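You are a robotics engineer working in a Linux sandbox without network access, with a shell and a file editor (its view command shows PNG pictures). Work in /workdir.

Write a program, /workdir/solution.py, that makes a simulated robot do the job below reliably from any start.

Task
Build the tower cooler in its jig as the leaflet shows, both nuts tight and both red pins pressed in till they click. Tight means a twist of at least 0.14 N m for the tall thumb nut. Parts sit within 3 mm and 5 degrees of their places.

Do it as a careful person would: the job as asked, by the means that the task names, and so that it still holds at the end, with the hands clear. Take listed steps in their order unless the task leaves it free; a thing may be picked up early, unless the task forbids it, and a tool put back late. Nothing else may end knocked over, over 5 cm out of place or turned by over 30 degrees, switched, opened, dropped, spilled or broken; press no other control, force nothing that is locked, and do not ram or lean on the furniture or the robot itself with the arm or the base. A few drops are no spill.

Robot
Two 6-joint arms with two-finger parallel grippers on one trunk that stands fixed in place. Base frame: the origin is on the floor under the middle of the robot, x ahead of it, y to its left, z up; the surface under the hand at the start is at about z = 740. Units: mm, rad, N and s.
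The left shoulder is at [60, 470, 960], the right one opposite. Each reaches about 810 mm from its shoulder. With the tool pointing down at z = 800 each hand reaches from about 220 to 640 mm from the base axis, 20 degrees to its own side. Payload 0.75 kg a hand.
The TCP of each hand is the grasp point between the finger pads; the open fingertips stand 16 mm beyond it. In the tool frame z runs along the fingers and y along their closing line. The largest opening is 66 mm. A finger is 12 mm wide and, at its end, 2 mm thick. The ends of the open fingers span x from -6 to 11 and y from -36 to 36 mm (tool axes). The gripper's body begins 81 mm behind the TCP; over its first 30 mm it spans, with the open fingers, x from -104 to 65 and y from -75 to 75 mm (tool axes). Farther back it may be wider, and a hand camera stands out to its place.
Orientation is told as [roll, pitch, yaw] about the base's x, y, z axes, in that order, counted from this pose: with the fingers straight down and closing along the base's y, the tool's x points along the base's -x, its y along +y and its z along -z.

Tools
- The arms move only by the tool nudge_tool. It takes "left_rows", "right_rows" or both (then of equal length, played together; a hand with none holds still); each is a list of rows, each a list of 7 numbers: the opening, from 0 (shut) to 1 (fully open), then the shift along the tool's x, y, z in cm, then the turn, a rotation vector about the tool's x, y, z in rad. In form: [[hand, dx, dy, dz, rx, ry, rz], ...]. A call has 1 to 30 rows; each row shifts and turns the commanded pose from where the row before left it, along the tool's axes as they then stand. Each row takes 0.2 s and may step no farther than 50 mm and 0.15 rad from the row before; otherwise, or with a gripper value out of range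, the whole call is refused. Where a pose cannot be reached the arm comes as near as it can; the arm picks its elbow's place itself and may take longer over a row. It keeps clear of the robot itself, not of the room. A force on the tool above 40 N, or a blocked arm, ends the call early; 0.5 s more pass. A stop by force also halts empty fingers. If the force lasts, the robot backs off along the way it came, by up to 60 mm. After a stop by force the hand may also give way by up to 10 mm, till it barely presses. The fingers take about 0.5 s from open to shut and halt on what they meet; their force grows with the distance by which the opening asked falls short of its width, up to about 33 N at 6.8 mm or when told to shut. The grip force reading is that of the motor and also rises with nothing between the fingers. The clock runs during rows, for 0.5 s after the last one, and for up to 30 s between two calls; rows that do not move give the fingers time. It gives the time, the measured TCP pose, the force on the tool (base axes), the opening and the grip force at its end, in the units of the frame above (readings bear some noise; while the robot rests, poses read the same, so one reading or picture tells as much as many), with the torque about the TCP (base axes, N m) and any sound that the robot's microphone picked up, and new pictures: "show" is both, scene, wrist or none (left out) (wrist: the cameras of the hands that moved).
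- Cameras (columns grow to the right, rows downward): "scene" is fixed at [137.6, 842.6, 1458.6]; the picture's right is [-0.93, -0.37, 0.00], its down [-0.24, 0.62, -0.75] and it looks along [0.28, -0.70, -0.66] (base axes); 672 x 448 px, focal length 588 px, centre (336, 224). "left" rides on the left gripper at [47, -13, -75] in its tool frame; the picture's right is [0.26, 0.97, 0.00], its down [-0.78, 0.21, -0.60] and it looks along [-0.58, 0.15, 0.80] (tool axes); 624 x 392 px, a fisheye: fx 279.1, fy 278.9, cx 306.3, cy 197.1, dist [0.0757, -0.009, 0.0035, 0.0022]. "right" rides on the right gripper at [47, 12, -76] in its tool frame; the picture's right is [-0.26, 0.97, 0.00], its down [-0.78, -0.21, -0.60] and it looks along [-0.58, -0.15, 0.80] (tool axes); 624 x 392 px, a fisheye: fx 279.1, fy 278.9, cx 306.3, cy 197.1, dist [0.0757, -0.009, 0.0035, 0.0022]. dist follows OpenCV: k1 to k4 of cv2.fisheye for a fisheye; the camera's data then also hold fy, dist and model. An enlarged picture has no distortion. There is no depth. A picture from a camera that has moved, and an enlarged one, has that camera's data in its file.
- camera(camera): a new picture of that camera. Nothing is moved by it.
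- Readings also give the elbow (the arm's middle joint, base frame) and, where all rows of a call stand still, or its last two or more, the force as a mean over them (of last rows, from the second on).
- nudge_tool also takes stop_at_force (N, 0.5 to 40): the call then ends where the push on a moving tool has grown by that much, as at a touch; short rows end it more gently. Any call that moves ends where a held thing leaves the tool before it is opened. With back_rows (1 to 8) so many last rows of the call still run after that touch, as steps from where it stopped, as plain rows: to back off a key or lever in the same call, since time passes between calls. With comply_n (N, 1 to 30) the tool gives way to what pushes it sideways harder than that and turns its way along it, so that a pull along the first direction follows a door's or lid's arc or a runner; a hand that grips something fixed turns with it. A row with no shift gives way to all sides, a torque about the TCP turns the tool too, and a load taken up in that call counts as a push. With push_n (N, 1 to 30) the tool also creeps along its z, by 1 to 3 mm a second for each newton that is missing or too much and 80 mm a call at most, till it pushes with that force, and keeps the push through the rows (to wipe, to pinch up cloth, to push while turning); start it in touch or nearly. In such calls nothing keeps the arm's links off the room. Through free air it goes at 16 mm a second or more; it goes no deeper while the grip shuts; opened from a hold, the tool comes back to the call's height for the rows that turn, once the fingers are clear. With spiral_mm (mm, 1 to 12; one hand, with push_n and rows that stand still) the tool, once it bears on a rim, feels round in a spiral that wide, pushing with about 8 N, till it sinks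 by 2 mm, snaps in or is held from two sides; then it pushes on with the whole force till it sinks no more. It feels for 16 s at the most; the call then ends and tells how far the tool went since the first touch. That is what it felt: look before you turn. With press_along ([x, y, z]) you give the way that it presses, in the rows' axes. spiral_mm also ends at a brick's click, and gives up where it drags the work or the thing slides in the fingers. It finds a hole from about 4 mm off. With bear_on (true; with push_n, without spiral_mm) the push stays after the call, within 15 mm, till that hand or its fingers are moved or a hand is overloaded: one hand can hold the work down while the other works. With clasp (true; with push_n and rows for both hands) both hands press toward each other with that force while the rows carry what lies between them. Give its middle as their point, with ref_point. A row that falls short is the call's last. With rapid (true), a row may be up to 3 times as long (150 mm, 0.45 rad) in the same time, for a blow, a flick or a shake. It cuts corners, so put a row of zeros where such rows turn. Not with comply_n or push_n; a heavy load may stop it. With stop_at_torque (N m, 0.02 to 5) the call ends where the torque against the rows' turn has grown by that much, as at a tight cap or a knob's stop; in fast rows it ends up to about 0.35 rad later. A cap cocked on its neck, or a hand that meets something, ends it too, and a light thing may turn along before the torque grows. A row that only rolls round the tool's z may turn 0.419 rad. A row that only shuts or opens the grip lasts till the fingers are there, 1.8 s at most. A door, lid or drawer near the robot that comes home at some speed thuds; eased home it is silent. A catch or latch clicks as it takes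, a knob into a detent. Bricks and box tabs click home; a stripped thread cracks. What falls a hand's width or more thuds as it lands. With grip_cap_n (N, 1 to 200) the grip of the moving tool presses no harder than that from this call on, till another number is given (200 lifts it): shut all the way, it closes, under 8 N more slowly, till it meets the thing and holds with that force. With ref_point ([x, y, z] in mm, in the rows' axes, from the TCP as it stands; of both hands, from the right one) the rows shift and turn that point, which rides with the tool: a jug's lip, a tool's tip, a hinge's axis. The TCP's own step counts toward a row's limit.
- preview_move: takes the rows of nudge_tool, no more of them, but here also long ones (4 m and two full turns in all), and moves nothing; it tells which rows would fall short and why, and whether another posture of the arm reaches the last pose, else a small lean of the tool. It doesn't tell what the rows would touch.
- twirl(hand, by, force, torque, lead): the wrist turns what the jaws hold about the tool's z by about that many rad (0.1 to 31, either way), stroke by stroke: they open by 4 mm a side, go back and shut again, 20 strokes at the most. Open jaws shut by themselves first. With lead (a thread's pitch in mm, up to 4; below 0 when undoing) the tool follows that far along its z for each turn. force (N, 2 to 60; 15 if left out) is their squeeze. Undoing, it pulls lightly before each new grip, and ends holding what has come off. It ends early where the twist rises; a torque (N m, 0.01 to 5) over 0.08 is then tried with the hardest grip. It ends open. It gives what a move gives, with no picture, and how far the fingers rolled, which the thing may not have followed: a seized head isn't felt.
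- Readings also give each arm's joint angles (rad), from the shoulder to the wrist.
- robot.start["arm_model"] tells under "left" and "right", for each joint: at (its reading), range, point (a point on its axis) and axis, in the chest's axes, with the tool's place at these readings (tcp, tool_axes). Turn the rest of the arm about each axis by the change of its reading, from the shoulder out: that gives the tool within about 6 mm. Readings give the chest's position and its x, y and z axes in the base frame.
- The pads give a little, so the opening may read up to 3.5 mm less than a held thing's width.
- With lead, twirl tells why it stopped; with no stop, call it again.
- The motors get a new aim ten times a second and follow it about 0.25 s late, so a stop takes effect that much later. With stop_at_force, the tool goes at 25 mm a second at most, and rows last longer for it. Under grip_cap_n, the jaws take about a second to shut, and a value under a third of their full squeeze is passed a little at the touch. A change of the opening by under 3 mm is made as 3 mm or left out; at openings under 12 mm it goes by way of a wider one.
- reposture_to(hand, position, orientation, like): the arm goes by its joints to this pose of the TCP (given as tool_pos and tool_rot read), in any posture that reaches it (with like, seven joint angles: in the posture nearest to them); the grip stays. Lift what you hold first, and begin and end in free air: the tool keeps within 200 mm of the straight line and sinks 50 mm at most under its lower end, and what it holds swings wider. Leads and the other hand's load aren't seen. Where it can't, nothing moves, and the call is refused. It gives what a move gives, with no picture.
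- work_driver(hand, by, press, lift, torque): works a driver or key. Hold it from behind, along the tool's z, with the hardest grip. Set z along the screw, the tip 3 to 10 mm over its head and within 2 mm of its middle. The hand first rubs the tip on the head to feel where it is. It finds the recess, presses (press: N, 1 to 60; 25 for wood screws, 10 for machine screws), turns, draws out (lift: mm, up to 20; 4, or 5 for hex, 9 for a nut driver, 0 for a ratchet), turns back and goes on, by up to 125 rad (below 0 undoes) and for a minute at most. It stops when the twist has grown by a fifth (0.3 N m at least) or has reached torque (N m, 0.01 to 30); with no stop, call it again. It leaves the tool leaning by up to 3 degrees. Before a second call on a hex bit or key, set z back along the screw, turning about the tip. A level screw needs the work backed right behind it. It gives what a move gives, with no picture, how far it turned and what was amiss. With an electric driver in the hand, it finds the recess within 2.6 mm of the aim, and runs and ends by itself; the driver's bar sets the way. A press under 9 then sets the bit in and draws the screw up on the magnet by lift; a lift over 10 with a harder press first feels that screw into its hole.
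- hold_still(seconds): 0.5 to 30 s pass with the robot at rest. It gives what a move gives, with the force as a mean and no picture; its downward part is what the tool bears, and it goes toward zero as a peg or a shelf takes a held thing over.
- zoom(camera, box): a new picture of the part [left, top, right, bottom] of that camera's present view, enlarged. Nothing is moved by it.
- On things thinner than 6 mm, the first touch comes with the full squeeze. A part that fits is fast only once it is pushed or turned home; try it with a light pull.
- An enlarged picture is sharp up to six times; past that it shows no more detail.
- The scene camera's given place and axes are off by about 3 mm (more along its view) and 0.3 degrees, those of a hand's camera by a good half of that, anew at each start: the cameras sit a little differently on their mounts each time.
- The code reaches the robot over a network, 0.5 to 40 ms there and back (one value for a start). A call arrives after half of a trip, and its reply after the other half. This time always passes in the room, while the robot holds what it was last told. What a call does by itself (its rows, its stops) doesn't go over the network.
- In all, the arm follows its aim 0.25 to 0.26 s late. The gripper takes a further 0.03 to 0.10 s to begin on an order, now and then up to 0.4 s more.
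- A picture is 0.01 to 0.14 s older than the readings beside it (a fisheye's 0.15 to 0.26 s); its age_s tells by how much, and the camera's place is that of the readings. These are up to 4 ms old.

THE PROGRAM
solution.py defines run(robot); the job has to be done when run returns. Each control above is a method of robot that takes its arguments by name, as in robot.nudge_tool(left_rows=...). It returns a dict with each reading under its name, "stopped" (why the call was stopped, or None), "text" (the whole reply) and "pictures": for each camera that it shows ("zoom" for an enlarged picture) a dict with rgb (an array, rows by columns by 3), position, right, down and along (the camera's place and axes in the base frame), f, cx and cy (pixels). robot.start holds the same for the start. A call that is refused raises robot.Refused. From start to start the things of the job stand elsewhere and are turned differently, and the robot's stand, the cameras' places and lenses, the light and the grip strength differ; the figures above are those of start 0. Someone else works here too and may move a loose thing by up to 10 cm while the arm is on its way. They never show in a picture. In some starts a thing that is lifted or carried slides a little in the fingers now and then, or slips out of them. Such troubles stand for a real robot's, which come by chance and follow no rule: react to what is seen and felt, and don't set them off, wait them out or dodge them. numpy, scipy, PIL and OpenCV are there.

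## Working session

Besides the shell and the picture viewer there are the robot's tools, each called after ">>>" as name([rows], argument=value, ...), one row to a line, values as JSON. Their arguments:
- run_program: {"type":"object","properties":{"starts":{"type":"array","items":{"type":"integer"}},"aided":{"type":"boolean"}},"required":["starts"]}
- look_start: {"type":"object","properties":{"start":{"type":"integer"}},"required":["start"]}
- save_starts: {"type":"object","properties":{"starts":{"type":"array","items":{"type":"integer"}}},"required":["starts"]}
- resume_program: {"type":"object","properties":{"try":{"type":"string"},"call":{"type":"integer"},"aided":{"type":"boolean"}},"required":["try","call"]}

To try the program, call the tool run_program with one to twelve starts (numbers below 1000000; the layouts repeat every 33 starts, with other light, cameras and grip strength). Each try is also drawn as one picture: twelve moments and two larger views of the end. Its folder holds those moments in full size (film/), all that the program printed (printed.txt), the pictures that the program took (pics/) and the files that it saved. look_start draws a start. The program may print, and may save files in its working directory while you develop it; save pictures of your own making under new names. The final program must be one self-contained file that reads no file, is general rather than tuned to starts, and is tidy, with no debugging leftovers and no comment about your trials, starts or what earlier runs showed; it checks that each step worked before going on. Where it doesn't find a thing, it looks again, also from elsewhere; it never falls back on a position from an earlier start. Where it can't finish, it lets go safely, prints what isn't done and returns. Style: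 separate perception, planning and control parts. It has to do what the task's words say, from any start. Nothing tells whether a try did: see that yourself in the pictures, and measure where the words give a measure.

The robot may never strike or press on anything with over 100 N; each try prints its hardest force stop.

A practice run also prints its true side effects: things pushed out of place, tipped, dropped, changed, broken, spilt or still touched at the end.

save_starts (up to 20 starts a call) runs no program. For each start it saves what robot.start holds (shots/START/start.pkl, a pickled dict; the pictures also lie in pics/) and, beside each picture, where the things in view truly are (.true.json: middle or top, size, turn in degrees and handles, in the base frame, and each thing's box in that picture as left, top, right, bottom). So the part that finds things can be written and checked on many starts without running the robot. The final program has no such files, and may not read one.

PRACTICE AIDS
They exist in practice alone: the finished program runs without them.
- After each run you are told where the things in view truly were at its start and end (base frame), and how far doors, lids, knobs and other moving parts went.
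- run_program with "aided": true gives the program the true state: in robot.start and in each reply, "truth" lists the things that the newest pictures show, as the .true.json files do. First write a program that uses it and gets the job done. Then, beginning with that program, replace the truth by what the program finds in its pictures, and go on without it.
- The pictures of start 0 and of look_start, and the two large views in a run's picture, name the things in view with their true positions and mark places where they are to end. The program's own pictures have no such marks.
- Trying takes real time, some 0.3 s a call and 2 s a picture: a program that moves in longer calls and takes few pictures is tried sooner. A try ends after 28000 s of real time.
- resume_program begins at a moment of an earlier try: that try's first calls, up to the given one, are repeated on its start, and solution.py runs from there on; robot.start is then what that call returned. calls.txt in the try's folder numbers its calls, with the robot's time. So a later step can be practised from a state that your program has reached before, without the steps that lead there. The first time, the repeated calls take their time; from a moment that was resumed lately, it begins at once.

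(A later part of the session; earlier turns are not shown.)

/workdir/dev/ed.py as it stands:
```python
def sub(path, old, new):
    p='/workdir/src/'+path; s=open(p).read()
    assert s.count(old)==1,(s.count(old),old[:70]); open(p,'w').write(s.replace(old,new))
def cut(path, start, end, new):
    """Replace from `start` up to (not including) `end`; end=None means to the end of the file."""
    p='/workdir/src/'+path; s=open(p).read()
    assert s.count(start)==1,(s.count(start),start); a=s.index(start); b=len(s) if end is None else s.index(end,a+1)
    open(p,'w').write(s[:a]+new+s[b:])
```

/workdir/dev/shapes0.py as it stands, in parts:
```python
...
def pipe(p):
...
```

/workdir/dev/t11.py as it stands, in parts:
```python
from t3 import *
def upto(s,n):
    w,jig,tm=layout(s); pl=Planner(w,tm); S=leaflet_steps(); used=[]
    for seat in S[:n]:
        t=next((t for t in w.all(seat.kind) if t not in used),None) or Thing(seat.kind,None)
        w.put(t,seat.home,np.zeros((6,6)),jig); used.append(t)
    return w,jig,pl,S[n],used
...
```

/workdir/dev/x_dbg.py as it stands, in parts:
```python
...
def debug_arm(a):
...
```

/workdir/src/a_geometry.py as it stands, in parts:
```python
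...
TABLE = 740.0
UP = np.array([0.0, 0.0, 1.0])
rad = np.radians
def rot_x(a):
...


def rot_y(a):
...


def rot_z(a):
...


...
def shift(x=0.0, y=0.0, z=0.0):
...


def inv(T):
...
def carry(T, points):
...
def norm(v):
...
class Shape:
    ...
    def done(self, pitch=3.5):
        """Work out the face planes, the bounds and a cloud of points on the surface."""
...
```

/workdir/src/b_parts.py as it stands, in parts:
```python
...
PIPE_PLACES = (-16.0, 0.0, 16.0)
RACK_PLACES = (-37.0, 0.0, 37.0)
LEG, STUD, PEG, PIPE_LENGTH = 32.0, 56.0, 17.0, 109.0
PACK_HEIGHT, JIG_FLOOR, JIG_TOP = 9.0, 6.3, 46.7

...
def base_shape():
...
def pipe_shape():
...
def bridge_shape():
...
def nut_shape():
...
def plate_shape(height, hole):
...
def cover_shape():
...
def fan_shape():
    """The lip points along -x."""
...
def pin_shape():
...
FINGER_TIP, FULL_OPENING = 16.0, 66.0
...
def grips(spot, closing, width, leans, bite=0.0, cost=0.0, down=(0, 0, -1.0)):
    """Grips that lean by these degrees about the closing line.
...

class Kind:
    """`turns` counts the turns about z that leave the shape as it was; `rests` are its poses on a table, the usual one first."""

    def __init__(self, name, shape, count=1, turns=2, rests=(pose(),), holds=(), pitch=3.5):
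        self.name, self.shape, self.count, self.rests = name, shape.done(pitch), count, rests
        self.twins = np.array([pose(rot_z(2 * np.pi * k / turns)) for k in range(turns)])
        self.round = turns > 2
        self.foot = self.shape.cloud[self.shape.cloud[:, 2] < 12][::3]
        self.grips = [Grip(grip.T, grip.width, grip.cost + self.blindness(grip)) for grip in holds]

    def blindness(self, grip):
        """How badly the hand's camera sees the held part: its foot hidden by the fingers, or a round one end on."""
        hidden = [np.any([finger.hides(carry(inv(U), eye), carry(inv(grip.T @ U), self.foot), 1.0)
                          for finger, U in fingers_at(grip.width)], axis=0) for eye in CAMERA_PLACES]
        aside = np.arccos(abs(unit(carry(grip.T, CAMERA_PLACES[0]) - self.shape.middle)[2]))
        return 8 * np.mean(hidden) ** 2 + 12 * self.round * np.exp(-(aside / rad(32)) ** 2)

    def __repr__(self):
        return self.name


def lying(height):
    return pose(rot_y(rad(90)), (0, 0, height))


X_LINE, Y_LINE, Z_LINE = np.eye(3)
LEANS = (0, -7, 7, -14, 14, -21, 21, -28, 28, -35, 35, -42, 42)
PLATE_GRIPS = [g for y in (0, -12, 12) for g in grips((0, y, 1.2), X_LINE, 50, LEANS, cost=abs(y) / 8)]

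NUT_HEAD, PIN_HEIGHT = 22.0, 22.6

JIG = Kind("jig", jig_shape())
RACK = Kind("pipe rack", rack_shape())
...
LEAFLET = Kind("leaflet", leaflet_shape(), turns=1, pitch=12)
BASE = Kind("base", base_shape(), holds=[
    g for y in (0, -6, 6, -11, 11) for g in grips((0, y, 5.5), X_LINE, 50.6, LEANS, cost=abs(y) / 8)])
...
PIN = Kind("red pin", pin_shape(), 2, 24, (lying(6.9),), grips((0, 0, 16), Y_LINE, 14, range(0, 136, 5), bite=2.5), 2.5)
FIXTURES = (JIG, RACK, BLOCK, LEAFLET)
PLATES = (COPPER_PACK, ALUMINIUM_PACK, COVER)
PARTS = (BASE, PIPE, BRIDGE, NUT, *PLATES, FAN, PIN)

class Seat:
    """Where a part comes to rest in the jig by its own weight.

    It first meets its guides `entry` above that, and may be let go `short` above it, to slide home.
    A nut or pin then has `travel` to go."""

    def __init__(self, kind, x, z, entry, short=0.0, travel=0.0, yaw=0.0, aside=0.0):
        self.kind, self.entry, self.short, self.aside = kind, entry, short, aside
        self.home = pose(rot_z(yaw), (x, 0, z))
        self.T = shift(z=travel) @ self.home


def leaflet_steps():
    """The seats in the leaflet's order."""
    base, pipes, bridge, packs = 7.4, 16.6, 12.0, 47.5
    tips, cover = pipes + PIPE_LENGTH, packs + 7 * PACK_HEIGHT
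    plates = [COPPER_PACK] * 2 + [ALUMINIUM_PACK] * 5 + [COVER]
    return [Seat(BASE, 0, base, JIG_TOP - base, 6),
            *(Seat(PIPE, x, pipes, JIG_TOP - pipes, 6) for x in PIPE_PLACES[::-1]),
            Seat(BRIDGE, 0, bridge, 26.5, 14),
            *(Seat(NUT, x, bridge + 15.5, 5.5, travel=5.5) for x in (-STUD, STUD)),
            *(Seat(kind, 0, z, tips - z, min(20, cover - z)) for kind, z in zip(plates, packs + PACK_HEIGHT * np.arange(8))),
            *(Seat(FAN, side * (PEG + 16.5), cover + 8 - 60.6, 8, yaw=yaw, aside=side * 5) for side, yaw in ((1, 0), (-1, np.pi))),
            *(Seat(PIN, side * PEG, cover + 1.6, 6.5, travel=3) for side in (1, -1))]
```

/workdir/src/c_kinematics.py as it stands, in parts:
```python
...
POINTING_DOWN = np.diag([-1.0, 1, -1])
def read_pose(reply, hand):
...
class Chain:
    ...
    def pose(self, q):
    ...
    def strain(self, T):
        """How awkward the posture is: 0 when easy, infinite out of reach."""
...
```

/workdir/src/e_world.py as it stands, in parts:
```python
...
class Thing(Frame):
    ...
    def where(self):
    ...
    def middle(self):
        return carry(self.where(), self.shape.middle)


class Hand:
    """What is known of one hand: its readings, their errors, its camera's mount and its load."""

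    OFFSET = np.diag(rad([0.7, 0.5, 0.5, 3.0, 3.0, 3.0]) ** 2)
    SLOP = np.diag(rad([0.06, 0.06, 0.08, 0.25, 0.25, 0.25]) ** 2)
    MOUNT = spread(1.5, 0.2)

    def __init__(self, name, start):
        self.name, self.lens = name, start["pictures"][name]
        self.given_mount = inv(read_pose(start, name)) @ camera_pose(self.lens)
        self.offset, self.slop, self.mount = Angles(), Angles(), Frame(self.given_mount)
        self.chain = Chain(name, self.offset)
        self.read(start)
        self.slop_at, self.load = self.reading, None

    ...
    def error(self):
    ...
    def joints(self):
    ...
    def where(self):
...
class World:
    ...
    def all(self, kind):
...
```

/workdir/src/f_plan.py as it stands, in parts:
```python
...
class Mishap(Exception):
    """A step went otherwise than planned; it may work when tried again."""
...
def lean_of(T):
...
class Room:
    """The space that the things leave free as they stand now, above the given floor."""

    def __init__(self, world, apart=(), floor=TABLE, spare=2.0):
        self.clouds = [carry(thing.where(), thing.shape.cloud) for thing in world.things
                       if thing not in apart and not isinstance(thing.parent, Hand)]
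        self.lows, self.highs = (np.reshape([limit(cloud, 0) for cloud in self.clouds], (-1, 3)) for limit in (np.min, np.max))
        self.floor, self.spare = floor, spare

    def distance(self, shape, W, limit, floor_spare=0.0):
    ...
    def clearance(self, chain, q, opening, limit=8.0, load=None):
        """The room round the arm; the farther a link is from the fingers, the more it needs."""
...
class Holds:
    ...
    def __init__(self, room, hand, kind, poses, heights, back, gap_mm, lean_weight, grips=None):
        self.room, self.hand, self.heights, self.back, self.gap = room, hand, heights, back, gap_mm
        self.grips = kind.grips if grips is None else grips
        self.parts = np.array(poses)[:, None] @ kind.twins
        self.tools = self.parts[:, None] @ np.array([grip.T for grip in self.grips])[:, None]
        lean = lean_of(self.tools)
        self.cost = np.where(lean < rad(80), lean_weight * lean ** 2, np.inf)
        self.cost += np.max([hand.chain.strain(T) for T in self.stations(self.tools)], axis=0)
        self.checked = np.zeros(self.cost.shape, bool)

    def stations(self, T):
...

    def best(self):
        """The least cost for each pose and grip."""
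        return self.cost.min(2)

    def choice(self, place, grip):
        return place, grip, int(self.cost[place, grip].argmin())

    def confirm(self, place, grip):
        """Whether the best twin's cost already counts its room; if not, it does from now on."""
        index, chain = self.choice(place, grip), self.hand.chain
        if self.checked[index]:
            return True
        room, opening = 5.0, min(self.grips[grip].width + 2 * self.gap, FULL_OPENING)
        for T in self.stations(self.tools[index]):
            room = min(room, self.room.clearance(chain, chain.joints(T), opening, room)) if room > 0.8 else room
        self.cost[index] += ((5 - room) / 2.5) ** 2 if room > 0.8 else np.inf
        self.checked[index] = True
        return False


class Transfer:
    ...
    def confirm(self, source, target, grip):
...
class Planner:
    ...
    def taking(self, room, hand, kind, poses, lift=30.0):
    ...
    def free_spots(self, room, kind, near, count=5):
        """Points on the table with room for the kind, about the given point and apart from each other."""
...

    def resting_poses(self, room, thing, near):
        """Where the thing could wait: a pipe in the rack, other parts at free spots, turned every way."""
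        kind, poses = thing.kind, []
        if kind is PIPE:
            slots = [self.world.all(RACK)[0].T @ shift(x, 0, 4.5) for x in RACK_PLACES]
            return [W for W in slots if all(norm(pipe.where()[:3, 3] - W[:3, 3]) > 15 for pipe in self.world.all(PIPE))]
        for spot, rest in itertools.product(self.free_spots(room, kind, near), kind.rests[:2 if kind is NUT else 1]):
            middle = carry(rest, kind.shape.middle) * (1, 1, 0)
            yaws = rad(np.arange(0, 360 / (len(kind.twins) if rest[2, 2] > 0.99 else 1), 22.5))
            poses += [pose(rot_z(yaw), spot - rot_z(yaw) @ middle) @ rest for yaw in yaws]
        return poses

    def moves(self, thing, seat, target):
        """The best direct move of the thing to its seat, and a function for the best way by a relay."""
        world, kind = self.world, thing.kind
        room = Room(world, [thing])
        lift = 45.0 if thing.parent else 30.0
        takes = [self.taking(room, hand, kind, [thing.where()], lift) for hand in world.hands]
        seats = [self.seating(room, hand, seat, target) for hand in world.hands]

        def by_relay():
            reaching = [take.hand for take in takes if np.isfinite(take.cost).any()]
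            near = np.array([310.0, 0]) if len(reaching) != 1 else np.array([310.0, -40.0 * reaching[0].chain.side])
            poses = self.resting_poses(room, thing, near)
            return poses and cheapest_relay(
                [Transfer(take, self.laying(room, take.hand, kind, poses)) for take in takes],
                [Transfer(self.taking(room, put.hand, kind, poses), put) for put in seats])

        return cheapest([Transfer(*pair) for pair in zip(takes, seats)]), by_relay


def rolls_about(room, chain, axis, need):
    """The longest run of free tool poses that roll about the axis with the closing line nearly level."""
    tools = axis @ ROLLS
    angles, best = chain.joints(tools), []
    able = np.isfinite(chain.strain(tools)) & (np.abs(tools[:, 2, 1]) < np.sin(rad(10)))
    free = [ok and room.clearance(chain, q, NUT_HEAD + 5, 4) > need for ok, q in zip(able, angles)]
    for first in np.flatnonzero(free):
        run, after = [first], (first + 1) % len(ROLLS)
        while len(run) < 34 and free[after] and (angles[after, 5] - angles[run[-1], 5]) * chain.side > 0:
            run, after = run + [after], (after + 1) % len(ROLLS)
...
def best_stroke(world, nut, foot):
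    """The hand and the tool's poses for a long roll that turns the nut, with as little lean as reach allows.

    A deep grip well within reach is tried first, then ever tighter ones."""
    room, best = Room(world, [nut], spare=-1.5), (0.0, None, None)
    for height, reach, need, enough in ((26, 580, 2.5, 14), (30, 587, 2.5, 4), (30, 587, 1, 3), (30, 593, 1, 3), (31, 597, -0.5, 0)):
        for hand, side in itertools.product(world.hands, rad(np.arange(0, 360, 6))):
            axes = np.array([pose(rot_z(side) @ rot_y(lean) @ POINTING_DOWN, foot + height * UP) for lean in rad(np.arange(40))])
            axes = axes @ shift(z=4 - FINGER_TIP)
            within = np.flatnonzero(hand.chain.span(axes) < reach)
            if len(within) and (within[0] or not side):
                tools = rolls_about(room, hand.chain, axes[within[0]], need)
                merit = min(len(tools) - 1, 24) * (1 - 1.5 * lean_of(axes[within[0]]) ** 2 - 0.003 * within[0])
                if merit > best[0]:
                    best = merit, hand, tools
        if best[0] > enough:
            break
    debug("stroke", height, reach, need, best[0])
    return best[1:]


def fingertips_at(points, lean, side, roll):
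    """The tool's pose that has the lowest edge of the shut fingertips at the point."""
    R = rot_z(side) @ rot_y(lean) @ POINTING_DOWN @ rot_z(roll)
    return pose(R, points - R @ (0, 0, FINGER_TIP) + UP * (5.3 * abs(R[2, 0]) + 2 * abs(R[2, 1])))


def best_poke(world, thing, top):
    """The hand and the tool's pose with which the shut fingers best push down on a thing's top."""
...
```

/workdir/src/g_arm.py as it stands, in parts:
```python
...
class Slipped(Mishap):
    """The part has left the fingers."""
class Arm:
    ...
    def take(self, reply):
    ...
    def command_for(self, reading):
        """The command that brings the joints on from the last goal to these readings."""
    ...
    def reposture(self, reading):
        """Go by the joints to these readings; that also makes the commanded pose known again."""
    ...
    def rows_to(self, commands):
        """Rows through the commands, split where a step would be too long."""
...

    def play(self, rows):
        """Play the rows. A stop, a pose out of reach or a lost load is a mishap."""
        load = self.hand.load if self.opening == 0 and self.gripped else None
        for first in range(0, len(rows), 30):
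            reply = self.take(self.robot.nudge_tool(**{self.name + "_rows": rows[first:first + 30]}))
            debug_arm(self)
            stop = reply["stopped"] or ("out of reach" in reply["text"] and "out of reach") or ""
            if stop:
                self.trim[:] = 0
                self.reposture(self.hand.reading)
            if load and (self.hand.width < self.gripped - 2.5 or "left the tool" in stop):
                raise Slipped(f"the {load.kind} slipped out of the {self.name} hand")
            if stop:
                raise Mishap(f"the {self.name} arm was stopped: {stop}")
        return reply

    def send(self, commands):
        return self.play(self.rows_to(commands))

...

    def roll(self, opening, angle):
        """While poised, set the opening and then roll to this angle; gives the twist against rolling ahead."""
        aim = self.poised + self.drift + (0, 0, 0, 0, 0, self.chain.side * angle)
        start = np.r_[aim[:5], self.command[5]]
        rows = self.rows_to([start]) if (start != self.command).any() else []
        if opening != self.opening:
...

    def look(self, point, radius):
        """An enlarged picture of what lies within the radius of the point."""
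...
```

View /workdir/v/m.png

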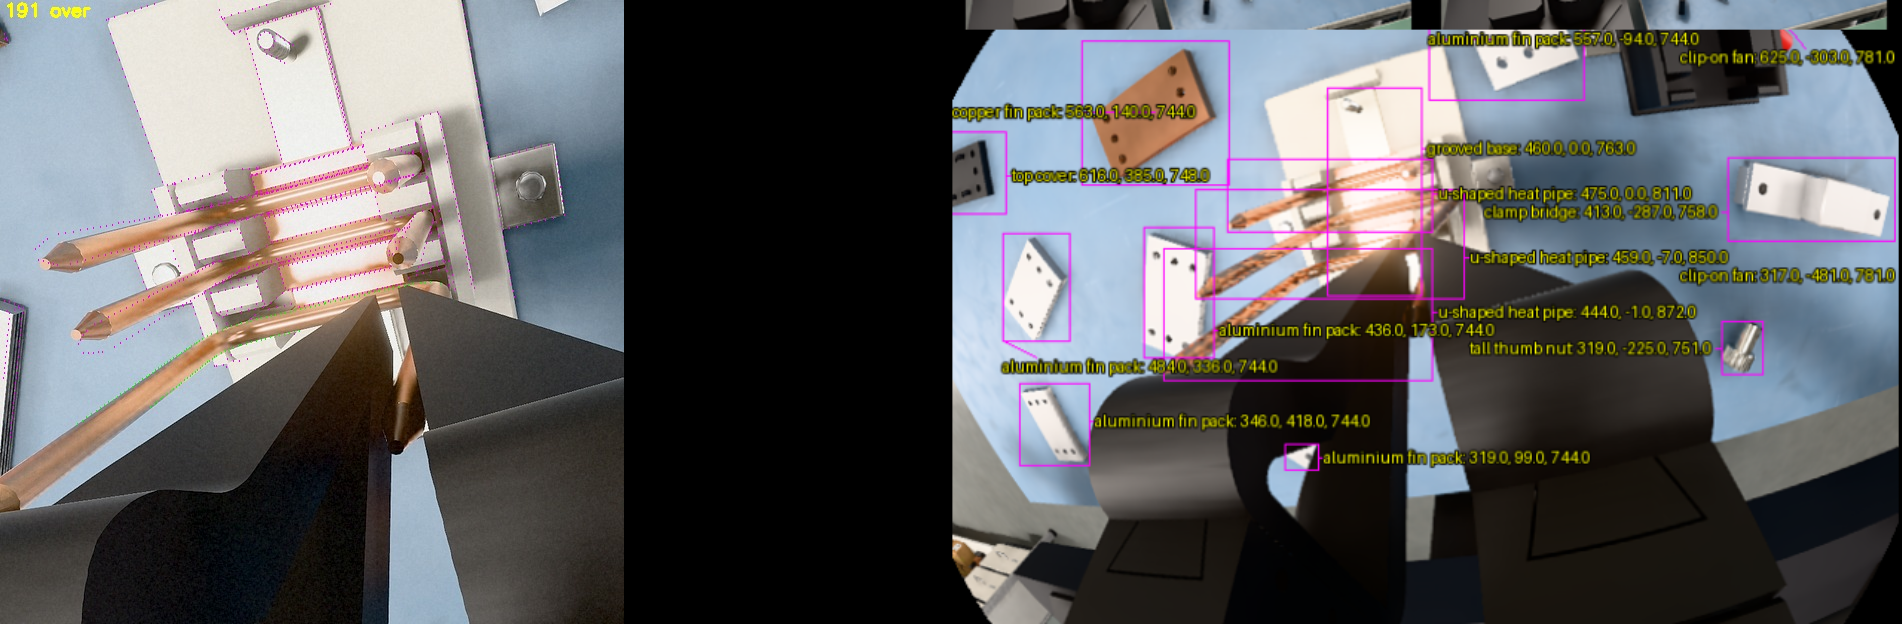

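```bash
cd /workdir/dev; ./lg 021 7 | sed -n '/CHECKPOINT 7/,$p' | grep -e MOVE -e "before rel" -e seated -e rubbed -e CHECKP -e "pick fit" -e gripped | cut -c1-110 | awk '{printf "%s%s", $0, (/CHECKP|seated/?"\n":" | ")}' | sed 's/\[[0-9]* [0-9]*\] //g' | cut -c1-330; ./lg 021 7 | sed -n '/CHECKPOINT 15/,$p' | grep -v eased | cut -c1-130 | head -32; ls ../runs/021_start7/ov | tail -5
```

```text
CHECKPOINT 7 call 522 cpu 26 wall 731
MOVE copper pack [383.91 116.34 744.2 ] left direct 0.5 lean 14.0 14.0 | pick fit copper pack 0.92 500 [ 1. 0.4 -0.1 0. -0. 0.4] | gripped 49.0 33.0 [ 1.4 0.3 2.6 -0.3 0.4 0.2] | before release [ 0.3 1. 0.2 0.2 0. -0. ] | seated fit 0.82 471 [ 0.3 0.3 0.3 0.1 0.2 -0.2]
CHECKPOINT 8 call 558 cpu 27 wall 789
MOVE copper pack [509.39 349.39 744.21] left direct 0.5 lean 14.0 14.0 | pick fit copper pack 0.9 500 [-1. 0.8 -0. 0. -0. 0.2] | gripped 49.0 33.6 [ 0.2 0.4 0.3 -0.3 -0.1 -0.3] | before release [ 0.2 0.8 0.1 0.2 0.1 -0.2] | seated fit 0.85 481 [ 0. 0.6 0.3 0.1 0.4 -0.2]
CHECKPOINT 9 call 595 cpu 29 wall 842
MOVE aluminium pack [336.28 407.33 744.23] left direct 0.5 lean 14.0 14.0 | pick fit aluminium pack 0.94 500 [ 0.5 0.1 -0. -0. -0. 0.1] | gripped 48.6 33.1 [ 0. 0.6 0.5 -0.2 -0.2 -0.5] | before release [ 0.2 0.9 -0.3 0.2 0.4 -0.1] | seated fit 0.77 473 [ 0.2 0.6 0. 0.1 0.2 -0.1]
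CHECKPOINT 10 call 629 cpu 31 wall 886
MOVE aluminium pack [408.16 232.44 744.23] left direct 0.5 lean 14.0 14.0 | pick fit aluminium pack 0.92 500 [ 0.1 0.1 -0. 0. 0. 0.2] | gripped 48.6 33.0 [ 1. 0.7 0.6 -0.2 0.4 0.1] | before release [ 0.8 0.7 -0.7 0.2 -0.1 -0.1] | seated fit 0.74 473 [ 0.5 0.7 -0.1 0.1 0.2 -0. ]
CHECKPOINT 11 call 661 cpu 32 wall 930
MOVE aluminium pack [271.03 288.37 744.21] left direct 0.5 lean 14.0 14.0 | pick fit aluminium pack 0.92 500 [ 1.8 0.8 -0. -0. -0. 0.3] | gripped 48.6 33.8 [ 0.5 0.6 0.9 -0.1 0.2 -0.2] | before release [-0.3 1.1 -1. 0. 0.1 -0. ] | seated fit 0.77 483 [-0.2 0.7 -0.5 0.1 0.2 -0.1]
CHECKPOINT 12 call 693 cpu 34 wall 979
MOVE aluminium pack [237.71 165.69 744.21] left direct 0.9 lean 21.0 21.0 | pick fit aluminium pack 0.91 500 [ 0.1 0.6 -0. 0. -0. 0.2] | gripped 48.6 33.1 [ 0.1 -1.3 0. 0.4 -0. -0. ] | before release [ 0.7 0.8 -1.8 0.1 0.1 -0.1] | seated fit 0.76 500 [ 0.3 0.6 -0.6 0.2 0.3 -0.1]
CHECKPOINT 13 call 723 cpu 36 wall 1021
MOVE aluminium pack [229.74 28.67 744.22] right direct 2.7 lean 35.0 35.0 | pick fit aluminium pack 0.94 500 [ 0.4 0.7 -0. 0. 0. 0.3] | gripped 48.6 32.8 [ 0.9 1.2 0.7 -0.2 0.1 -0.2] | before release [ 0.6 -0.6 -1.4 0.5 -0.2 -0.2] | seated fit 0.86 500 [ 1. -0.2 -1. 0.2 0.1 -0. ]
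CHECKPOINT 14 call 756 cpu 38 wall 1067
MOVE cover [532.82 194.53 747.99] left direct 1.0 lean 7.0 7.0 | pick fit cover 0.8 500 [-2.2 1.2 -0. -0. -0. 0.2] | gripped 49.0 33.2 [ 1.6 -0.3 0.4 -0. 0.3 -0.2] | before release [-0.3 -0.7 -3.2 -0.4 -0.2 0.1] | seated fit 0.79 500 [-0.1 -0.6 -2.2 -0.1 -0.4 0.1]
CHECKPOINT 15 call 786 cpu 40 wall 1118
MOVE fan [ 673.42 -370.74 780.72] right direct 0.8 lean 21.0 21.0 | pick fit fan 0.75 500 [-0.5 2.2 -0.1 0.1 0. -1. ] | gripped 5.9 32.5 [-1.1 1.4 0.7 -0.3 -0.3 -0. ] | rubbed 1 | rubbed 2 | 
[786 912] CHECKPOINT 15 call 786 cpu 40 wall 1118
[786 912] MOVE fan [ 673.42 -370.74 780.72] right direct 0.8 lean 21.0 21.0
[789 919] pick fit fan 0.75 500 [-0.5 2.2 -0.1 0.1 0. -1. ]
[795 924] gripped 5.9 32.5 [-1.1 1.4 0.7 -0.3 -0.3 -0. ]
[798 929] load fit 0.67 500 [-1.5 0.3 0.1 -0.4 -0.3 -0. ]
[798 929] jig fit 0.52 224 [406.01 1.09 740.12]
[802 932] load fit 0.66 439 [ 0. 0.1 -0.3 0.1 -0.1 0. ]
[802 932] jig fit 0.42 189 [405.96 1.09 740.12]
[804 934] at [ 0.63 0.95 13.57] [ 0.26 -0.03 0.17] [2.8 1.6 9.5] 5.9
[805 934] at [ 0.88 1.13 13.57] [ 0.44 -0.13 0.02] [ 3.8 2.4 11.6] 5.9
[806 935] at [ 0.86 1.3 13.57] [ 0.55 -0.13 0.02] [ 1.6 -0.7 7.8] 5.9
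[807 936] at [ 0.86 1.4 13.57] [ 0.55 -0.13 0.02] [1.4 1.1 7.9] 5.9
[808 937] at [ 0.84 1.27 13.56] [ 0.33 -0.3 -0.16] [ 2.2 1.5 11.7] 5.9
[809 937] at [ 1.54 1.75 13.45] [ 0.44 -0.51 -0.13] [ 0.2 -1.7 13.3] 5.9
[810 940] rubbed 1
[810 940] at [-0.02 0.68 13.54] [ 0.15 -0.4 0.2 ] [1.6 1.4 9.4] 5.9
[811 941] at [-0.01 0.69 13.54] [ 0.15 -0.4 0.08] [-2.9 -3.1 8.3] 5.9
[812 942] at [ 1.07 1.45 13.63] [ 0.39 -0.61 0.06] [ 0.4 -2. 12.3] 5.9
[813 945] rubbed 2
[813 945] at [-0.35 -3.04 3.92] [-0.72 0.23 -0. ] [ 0.1 -1.5 3.4] 5.9
[814 946] at [0.05 0.72 1.29] [-0.02 -0.02 -0.08] [1.8 2.2 4.6] 5.9
[815 946] at [ 0.02 0.56 -3.23] [-0.13 -0.02 -0.07] [1.9 2. 6.3] 5.9
[816 947] at [ 0.78 1.29 -3.64] [ 0.27 -0.22 -0.13] [ 3. 1.9 12.1] 5.9
[821 951] load fit 0.67 434 [ 0.1 0.1 0.2 0.3 -0.1 -0.1]
[821 951] jig fit 0.51 193 [405.97 1.11 740.11]
[823 953] at [-0.02 0.37 11.73] [-0.01 -0.01 0.03] [0.8 1.1 0.1] 5.9
[824 954] at [0.24 0.11 6.92] [-0.07 -0.01 0.05] [1.1 1. 0.9] 5.9
[825 954] at [-0.51 -0.27 2.71] [-0.06 -0. 0.18] [1.5 1.9 1.2] 5.9
[826 955] at [-0.7 -0.03 0.61] [-0.12 0.2 -0.13] [0.5 1. 1.2] 5.9
[827 956] at [-0.32 0.21 -1.79] [-0.11 0.15 -0.37] [1. 0.7 0.8] 5.9
[828 957] at [-0.24 0.77 -4.21] [0.41 0.23 0.08] [1.5 0.9 7.8] 5.9
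[833 960] load fit 0.65 441 [ 0.1 0. -0.1 0. -0.3 -0. ]
0789_pick6.jpg
0798_over7.jpg
0802_over8.jpg
0821_over9.jpg
0833_over0.jpg
```

```bash
cd /workdir/dev; python3 - <<'EOF'
from ed import *
B='b_parts.py'
sub(B,'PACK_HEIGHT, JIG_FLOOR, JIG_TOP = 9.0, 6.3, 46.7','PACK_HEIGHT, JIG_FLOOR, JIG_TOP = 8.65, 6.3, 46.7')
cut(B,'class Kind:','        self.twins =','''class Kind:
    """`turns` counts the turns about z that leave the shape as it was; `rests` are its poses on a table, the usual one first."""

    def __init__(self, name, shape, count=1, turns=2, rests=(pose(),), holds=(), pitch=3.5):
        self.name, self.shape, self.count = name, shape.done(pitch), count
        self.rests = [shift(z=-carry(rest, self.shape.corners)[:, 2].min()) @ rest for rest in rests]
''')
cut(B,'def lying','X_LINE','''UPRIGHT, LYING, ON_SIDE, OVERTURNED = pose(), pose(rot_y(rad(90))), pose(rot_x(rad(90))), pose(rot_x(np.pi))
''')
cut(B,'BASE = Kind','FIXTURES =','''BASE = Kind("base", base_shape(), rests=(UPRIGHT, ON_SIDE), holds=[
    *(g for y in (0, -6, 6, -11, 11) for g in grips((0, y, 5.5), X_LINE, 50.6, LEANS, cost=abs(y) / 8)),
    *grips((0, 0, 2), Y_LINE, 40, LEANS, cost=1)])
PIPE = Kind("heat pipe", pipe_shape(), 3, rests=(LYING,), holds=(
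    grips((0, LEG, 90), Y_LINE, 6, (*LEANS, -49, 49), bite=10)
    + [g for z in (85, 70) for g in grips((0, LEG, z), Y_LINE, 6, (-60, -52, -45, 45, 52, 60), 0.3, 4.0)]))
BRIDGE = Kind("bridge", bridge_shape(), rests=(UPRIGHT, ON_SIDE, OVERTURNED), holds=[
    *(g for z in (22, 27) for g in grips((0, 0, z), X_LINE, 42, LEANS, cost=(z - 22) / 8)),
    *grips((0, 0, 26), X_LINE, 42, (-135, -120, -90, 90, 120, 135), 6, 2), *grips((0, 0, 22), Y_LINE, 28, LEANS, cost=1)])
NUT = Kind("thumb nut", nut_shape(), 2, 24, (LYING, UPRIGHT, OVERTURNED), holds=(
    grips((0, 0, 26.5), Y_LINE, NUT_HEAD, range(0, 136, 5), bite=5) + grips((0, 0, 30), Y_LINE, NUT_HEAD, range(10, 35, 3), 3.5, 1.0)
    + grips((0, 0, 16.5), Z_LINE, 33, [0], 4, 1.0, X_LINE)))
COPPER_PACK = Kind("copper pack", plate_shape(8.4, 3.35), 2, holds=PLATE_GRIPS)
ALUMINIUM_PACK = Kind("aluminium pack", plate_shape(8.4, 3.35), 5, holds=PLATE_GRIPS)
COVER = Kind("cover", cover_shape(), holds=PLATE_GRIPS)
FAN = Kind("fan", fan_shape(), 2, 1, (UPRIGHT, LYING, pose(rot_y(rad(-73))), ON_SIDE, inv(ON_SIDE)), (
    grips((4, 0, 66.5), X_LINE, 7, LEANS) + grips((4, 0, 66.5), Y_LINE, 28, LEANS, cost=1)
    + grips((4, 0, 73), Y_LINE, 28, (-60, -50, 50, 60), 0.3, 3)))
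PIN = Kind("red pin", pin_shape(), 2, 24, (LYING, OVERTURNED), grips((0, 0, 16), Y_LINE, 14, range(0, 136, 5), bite=2.5), 2.5)
''')
cut(B,'class Seat:',None,'''class Seat:
    """Where a part is brought to in the jig (T), and where it ends (home).

    It first meets its `guide` `entry` above T, and may be let go `short` above T, to slide down. A nut
    or pin then has `travel` to go. A fan comes from `aside`, with its foot tilted away from the fins."""

    def __init__(self, kind, guide, x, z, entry, short=0.0, travel=0.0, yaw=0.0, aside=0.0):
        self.kind, self.guide, self.entry, self.short, self.travel, self.aside = kind, guide, entry, short, travel, aside
        self.home = pose(rot_z(yaw), (x, 0, z))
        self.T = shift(z=travel) @ self.home
        if kind is FAN:
            self.T = self.home @ FAN_HOLE @ pose(rot_y(rad(-3))) @ inv(FAN_HOLE)


def leaflet_steps():
    """The seats in the leaflet's order."""
    base, pipes, bridge, packs = 7.4, 16.6, 12.0, 47.5
    tips, cover = pipes + PIPE_LENGTH, packs + 7 * PACK_HEIGHT
    plates = [COPPER_PACK] * 2 + [ALUMINIUM_PACK] * 5 + [COVER]
    return [Seat(BASE, None, 0, base, JIG_TOP - base, 6),
            *(Seat(PIPE, None, x, pipes, JIG_TOP - pipes, 6) for x in PIPE_PLACES[::-1]),
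            Seat(BRIDGE, BASE, 0, bridge, 26.5, 14),
            *(Seat(NUT, BASE, x, bridge + 15, 5.5, travel=6) for x in (-STUD, STUD)),
            *(Seat(kind, PIPE, 0, z, tips - z, min(20, cover - z)) for kind, z in zip(plates, packs + PACK_HEIGHT * np.arange(8))),
            *(Seat(FAN, COVER, side * (PEG - FAN_HOLE[0, 3]), cover + 8 - FAN_HOLE[2, 3], 8, yaw=yaw, aside=side * 5)
              for side, yaw in ((1, 0), (-1, np.pi))),
            *(Seat(PIN, COVER, side * PEG, cover + 1.6, 6.5, travel=3) for side in (1, -1))]
''')
sub(B,'NUT_HEAD, PIN_HEIGHT = 22.0, 22.6','NUT_HEAD, PIN_HEIGHT, FAN_HOLE = 22.0, 22.6, shift(-16.5, 0, 60.6)')

F='f_plan.py'
cut(F,'    def __init__(self, world, apart=(), floor','        self.lows, self','''    def __init__(self, world, apart=(), floor=TABLE, spare=2.0, more=()):
        self.clouds = [carry(thing.where(), thing.shape.cloud) for thing in world.things
                       if thing not in apart and not isinstance(thing.parent, Hand)] + list(more)
''')
sub(F,'''        self.checked = np.zeros(self.cost.shape, bool)
''','''        for T in hand.shunned:
            near = np.linalg.norm(self.tools[..., :3, 3] - T[:3, 3], axis=-1) < 70
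            self.cost += 6 * near * np.exp(4 * (np.einsum("...jk,jk", self.tools[..., :3, :3], T[:3, :3]) - 3))
        self.checked = np.zeros(self.cost.shape, bool)
''')
cut(F,'        room, opening = 5.0,','        self.cost[index] +=','''        room, width = 5.0, self.grips[grip].width
        for T, opening in itertools.product(self.stations(self.tools[index]), (min(width + 2 * self.gap, FULL_OPENING), width - 2)):
            room = min(room, self.room.clearance(chain, chain.joints(T), opening, room)) if room > 0.8 else room
''')
sub(F,'''    def best(self):
        """The least cost for each pose and grip."""
        return self.cost.min(2)
''','''    def best(self):
        """The least cost for each pose and grip."""
        return self.cost.min(2)

    def cheapest(self, extra=0.0):
        """The index of the best hold, with an extra cost for each pose; None if there is none."""
        while True:
            costs = self.best() + np.reshape(extra, (-1, 1))
            place, grip = np.unravel_index(costs.argmin(), costs.shape)
            if not np.isfinite(costs.min()):
                return None
            if self.confirm(place, grip):
                return self.choice(place, grip)
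''')
cut(F,'    def resting_poses','    def moves','''    def resting_poses(self, room, thing, near):
        """Where the thing could wait: a pipe in the rack, other parts at free spots, turned every way."""
        kind, poses = thing.kind, []
        if kind is PIPE:
            slots = [self.world.all(RACK)[0].T @ shift(x, 0, 4.5) for x in RACK_PLACES]
            others = [pipe.where()[:3, 3] for pipe in self.world.all(PIPE) if pipe is not thing]
            return [W for W in slots if all(norm(other - W[:3, 3]) > 15 for other in others)]
        overturned = thing.where()[2, 2] < -0.7
        for spot, rest in itertools.product(self.free_spots(room, kind, near), kind.rests[:2 if kind is NUT or overturned else 1]):
            middle = carry(rest, kind.shape.middle) * (1, 1, 0)
            yaws = rad(np.arange(0, 360 / (len(kind.twins) if rest[2, 2] > 0.99 else 1), 22.5))
            poses += [pose(rot_z(yaw), spot - rot_z(yaw) @ middle) @ rest for yaw in yaws]
        return poses

    def shut_in(self, thing, seats):
        """Whether the thing can be taken now, but not once the parts for these seats stand in the jig."""
        world = self.world
        tower = [carry(world.all(JIG)[0].T @ seat.home, seat.kind.shape.cloud) for seat in seats]
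        rooms = Room(world, [thing]), Room(world, [other for other in world.things if other.kind in PARTS], more=tower)
        now, later = (any(self.taking(room, hand, thing.kind, [thing.where()]).cheapest() for hand in world.hands) for room in rooms)
        return now and not later

    def drag(self, thing):
        """For a thing that no grip reaches: a hand, its pose with the fingertips on the thing, and a shift along the table."""
        world, W = self.world, thing.where()
        room, best = Room(world, [thing], floor=TABLE - 5), (np.inf, None, None, None)
        for hand in world.hands:
            home = np.arctan2(*(hand.chain.shoulder - thing.middle())[1::-1])
            pulls = []
            for way in home + rad(np.arange(-90, 91, 15)):
                ray = (rot_z(way)[:, 0] * length for length in range(10, 161, 10))
                pulls += list(itertools.takewhile(lambda pull: room.distance(thing.shape, shift(*pull) @ W, 4) > 2, ray))[1:]
            if not pulls:
                continue
            holds = self.taking(Room(world, [thing]), hand, thing.kind, [shift(*pull) @ W for pull in pulls])
            effort = np.linalg.norm(pulls, axis=1) / 30
            left = 20 + np.linalg.norm(thing.middle() + pulls - hand.chain.shoulder, axis=1) / 10
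            hold = holds.cheapest(effort)
            for cost, pull in [(holds.cost[hold], pulls[hold[0]])] if hold else [(left.min(), pulls[left.argmin()])]:
                T = best_poke(Room(world, [thing]), hand, thing.top_spots(), (30 * UP, 0 * UP, pull / 2, pull), 52)[1]
                if T is not None and cost < best[0]:
                    best = cost, hand, T, pull
        return best[1:]

''')
cut(F,'def fingertips_at',None,'''def best_poke(room, hand, points, shifts, most_lean):
    """The cost and the tool's pose with which the shut fingertips best bear on one of the points, with room for the shifts."""
    ways = itertools.product(rad(np.arange(0, most_lean + 1, 4)), rad(np.arange(0, 360, 15)), rad(np.arange(0, 360, 45)))
    turns = np.array([pose(rot_z(side) @ rot_y(lean) @ POINTING_DOWN @ rot_z(roll)) for lean, side, roll in ways])
    turns[:, :3, 3] = (np.abs(turns[:, 2, :2]) @ (5.3, 2))[:, None] * UP - FINGER_TIP * turns[:, :3, 2]
    tools = np.concatenate([shift(*point) @ turns for point in points])
    cost = 6 * lean_of(tools) ** 2 + np.max([hand.chain.strain(shift(*by) @ tools) for by in shifts], axis=0)
    for index in np.argsort(cost)[:min(600, np.isfinite(cost).sum())]:
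        if all(room.clearance(hand.chain, hand.chain.joints(shift(*by) @ tools[index]), 0, 4) > 3 for by in shifts[::-1]):
            return cost[index], tools[index]
    return np.inf, None
''')
sub(F,'''((26, 580, 2.5, 14), (30, 587, 2.5, 4), (30, 587, 1, 3), (30, 593, 1, 3), (31, 597, -0.5, 0))''','''((25.5, 580, 2, 11), (29.5, 587, 2, 4), (29.5, 587, 1, 3), (30, 593, 1, 3), (31, 597, -0.5, 0))''')

E='e_world.py'
sub(E,'''        return carry(self.where(), self.shape.middle)
''','''        return carry(self.where(), self.shape.middle)

    def top_spots(self):
        """Points on its upper side where a fingertip can bear on it."""
        cloud, middle = carry(self.where(), self.shape.cloud), self.middle()
        along = self.where()[:3, np.ptp(self.shape.corners, axis=0).argmax()] * (1, 1, 0)
        spots = [middle + along * side * self.shape.radius for side in ((0, -0.4, 0.4) if self.kind in PLATES else (0,))]
        return [np.r_[spot[:2], cloud[np.linalg.norm(cloud[:, :2] - spot[:2], axis=1) < 6, 2].max(initial=TABLE)] for spot in spots]
''')
sub(E,'''        self.slop_at, self.load = self.reading, None''','''        self.slop_at, self.load, self.shunned = self.reading, None, []''')

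G='g_arm.py'
cut(G,'    def play(self','    def send','''    def play(self, rows, **options):
        """Play the rows. A stop that the options do not ask for, a pose out of reach or a lost load is a mishap."""
        load = self.hand.load if self.opening == 0 and self.gripped else None
        for first in range(0, len(rows), 30):
            reply = self.take(self.robot.nudge_tool(**{self.name + "_rows": rows[first:first + 30]}, **options))
            debug_arm(self)
            stop = reply["stopped"] or ("out of reach" if "out of reach" in reply["text"] else "")
            if stop or "push_n" in options:
                self.trim[:] = 0
                self.reposture(self.hand.reading)
            if load and (self.hand.width < self.gripped - 2.5 or "left the tool" in stop):
                raise Slipped(f"the {load.kind} slipped out of the {self.name} hand")
            if stop and not ("stop_at_torque" in options and ("torque" in stop or "left the tool" in stop)):
                raise Mishap(f"the {self.name} arm was stopped: {stop}")
        return reply

''')
cut(G,'    def roll(self','    def look','''    def roll(self, opening, angle, **options):
        """While poised, set the opening and then roll to this angle; gives the reply."""
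        aim = self.poised + self.drift + (0, 0, 0, 0, 0, self.chain.side * angle)
        start = np.r_[aim[:5], self.command[5]]
        rows = self.rows_to([start]) if (start != self.command).any() else []
        if opening != self.opening:
            self.opening = opening
            rows += self.rows_to([start])
        self.goal = self.turning_point = np.r_[self.goal[:5], aim[5]]
        parts = int(abs(aim[5] - start[5]) / 0.22) + 1 if options else 1
        return self.play(rows + self.rows_to(np.linspace(start, aim, parts + 1)[1:]), **options)

    def twist(self):
        """The torque against a clockwise roll."""
        return -float(np.array(self.reply[self.name + "_torque"]) @ read_pose(self.reply, self.name)[:3, 2])

    def wipe(self, pull, push):
        """Keep pushing down with this force while the tool is shifted."""
        start, count = self.hand.where(), int(norm(pull) / 7) + 1
        commands = [self.command_for(self.chain.joints(shift(*(pull * k / count)) @ start) - self.hand.error()) for k in range(count + 1)]
        down = -UP @ self.chain.pose(self.command)[:3, :3]
        self.play(self.rows_to(commands[:1] * 4 + commands), push_n=push, press_along=down.tolist())

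''')
EOF
sed -i 's/def upto/def upto/' t11.py; python3 t3.py 0 1 3 5 13 17 18
```

```text
0 [460.  50.] bas:r9 hea:r3 hea:r3 hea:r2 bri:r3 thu:Rr5 cop:l0 cop:l1 alu:l0 alu:l0 alu:l0 alu:l0 alu:NONE cov:l2 fan:r4 fan:r4 red:NONE red:Rr6 6.2s
1 [ 460. -100.] bas:r0 hea:r0 hea:r0 hea:r0 bri:r0 thu:r5 cop:r1 cop:l6 alu:l6 alu:l6 alu:l7 alu:NONE alu:NONE cov:l7 fan:r0 fan:r9 red:NONE red:Rr6 4.2s
3 [410. 100.] bas:Rr1 hea:r6 hea:r6 hea:r5 bri:l2 thu:Rr7 cop:l0 cop:l4 alu:l0 alu:l0 alu:l0 alu:l0 alu:l0 cov:NONE fan:l0 fan:r2 red:NONE red:Rr6 13.2s
5 [460.   0.] bas:r3 hea:r1 hea:r1 hea:r0 bri:r2 thu:r6 cop:l1 cop:l1 alu:l1 alu:l1 alu:r1 alu:l2 alu:NONE cov:l3 fan:r2 fan:r2 red:NONE red:Rr6 5.9s
13 [460.   0.] bas:r3 hea:r1 hea:r1 hea:r0 bri:Rr3 thu:Rr5 cop:r1 cop:l1 alu:l1 alu:l1 alu:l1 alu:l1 alu:r2 cov:l3 fan:r2 fan:r1 red:NONE red:Rr6 6.3s
17 [460. 150.] bas:NONE hea:l4 hea:l7 hea:Rr5 bri:l0 thu:Rr4 cop:l0 cop:l0 alu:l0 alu:l0 alu:l0 alu:l5 alu:NONE cov:l2 fan:l8 fan:Rr0 red:l19 red:Rr6 6.7s
18 [460.  50.] bas:r9 hea:r3 hea:r3 hea:r2 bri:r5 thu:NONE cop:l0 cop:l1 alu:l0 alu:l0 alu:l0 alu:l0 alu:l1 cov:l2 fan:r4 fan:r2 red:NONE red:Rr6 9.6s
```

```bash
cd /workdir; ls; ls src dev; wc -l src/*.py
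```

```text
dev
pics
resume.txt
runs
shots
solution.py
src
start0
v
dev:
build.py
ed.py
fit_al.pkl
fit_base.pkl
fit_block.pkl
fit_bridge.pkl
fit_cover.pkl
fit_cu.pkl
fit_fan.pkl
fit_jig.pkl
fit_nut.pkl
fit_rack.pkl
fitpin.py
k1.py
k2.py
k3.py
k4.py
kin0.py
kinfit.py
lg
lib.py
m2.py
meas.py
mont.py
ortho.py
ovm.py
shapefit.py
shapes0.py
stitch.py
t1.py
t10.py
t11.py
t12.py
t2.py
t3.py
t4.py
t5.py
t6.py
t7.py
t8.py
t9.py
vw.py
x_body.py
x_dbg.py
x_fric.py
x_id.py
x_nut.py
x_nut2.py
x_pin.py
x_run1.py
x_survey.py
x_tq.py

src:
a_geometry.py
b_parts.py
c_kinematics.py
d_edges.py
e_world.py
e_x_find.py
f_plan.py
g_arm.py
h_scout.py
i_job.py
   235 src/a_geometry.py
   237 src/b_parts.py
    76 src/c_kinematics.py
   165 src/d_edges.py
   202 src/e_world.py
   275 src/e_x_find.py
   369 src/f_plan.py
   199 src/g_arm.py
   146 src/h_scout.py
   346 src/i_job.py
  2250 total
```

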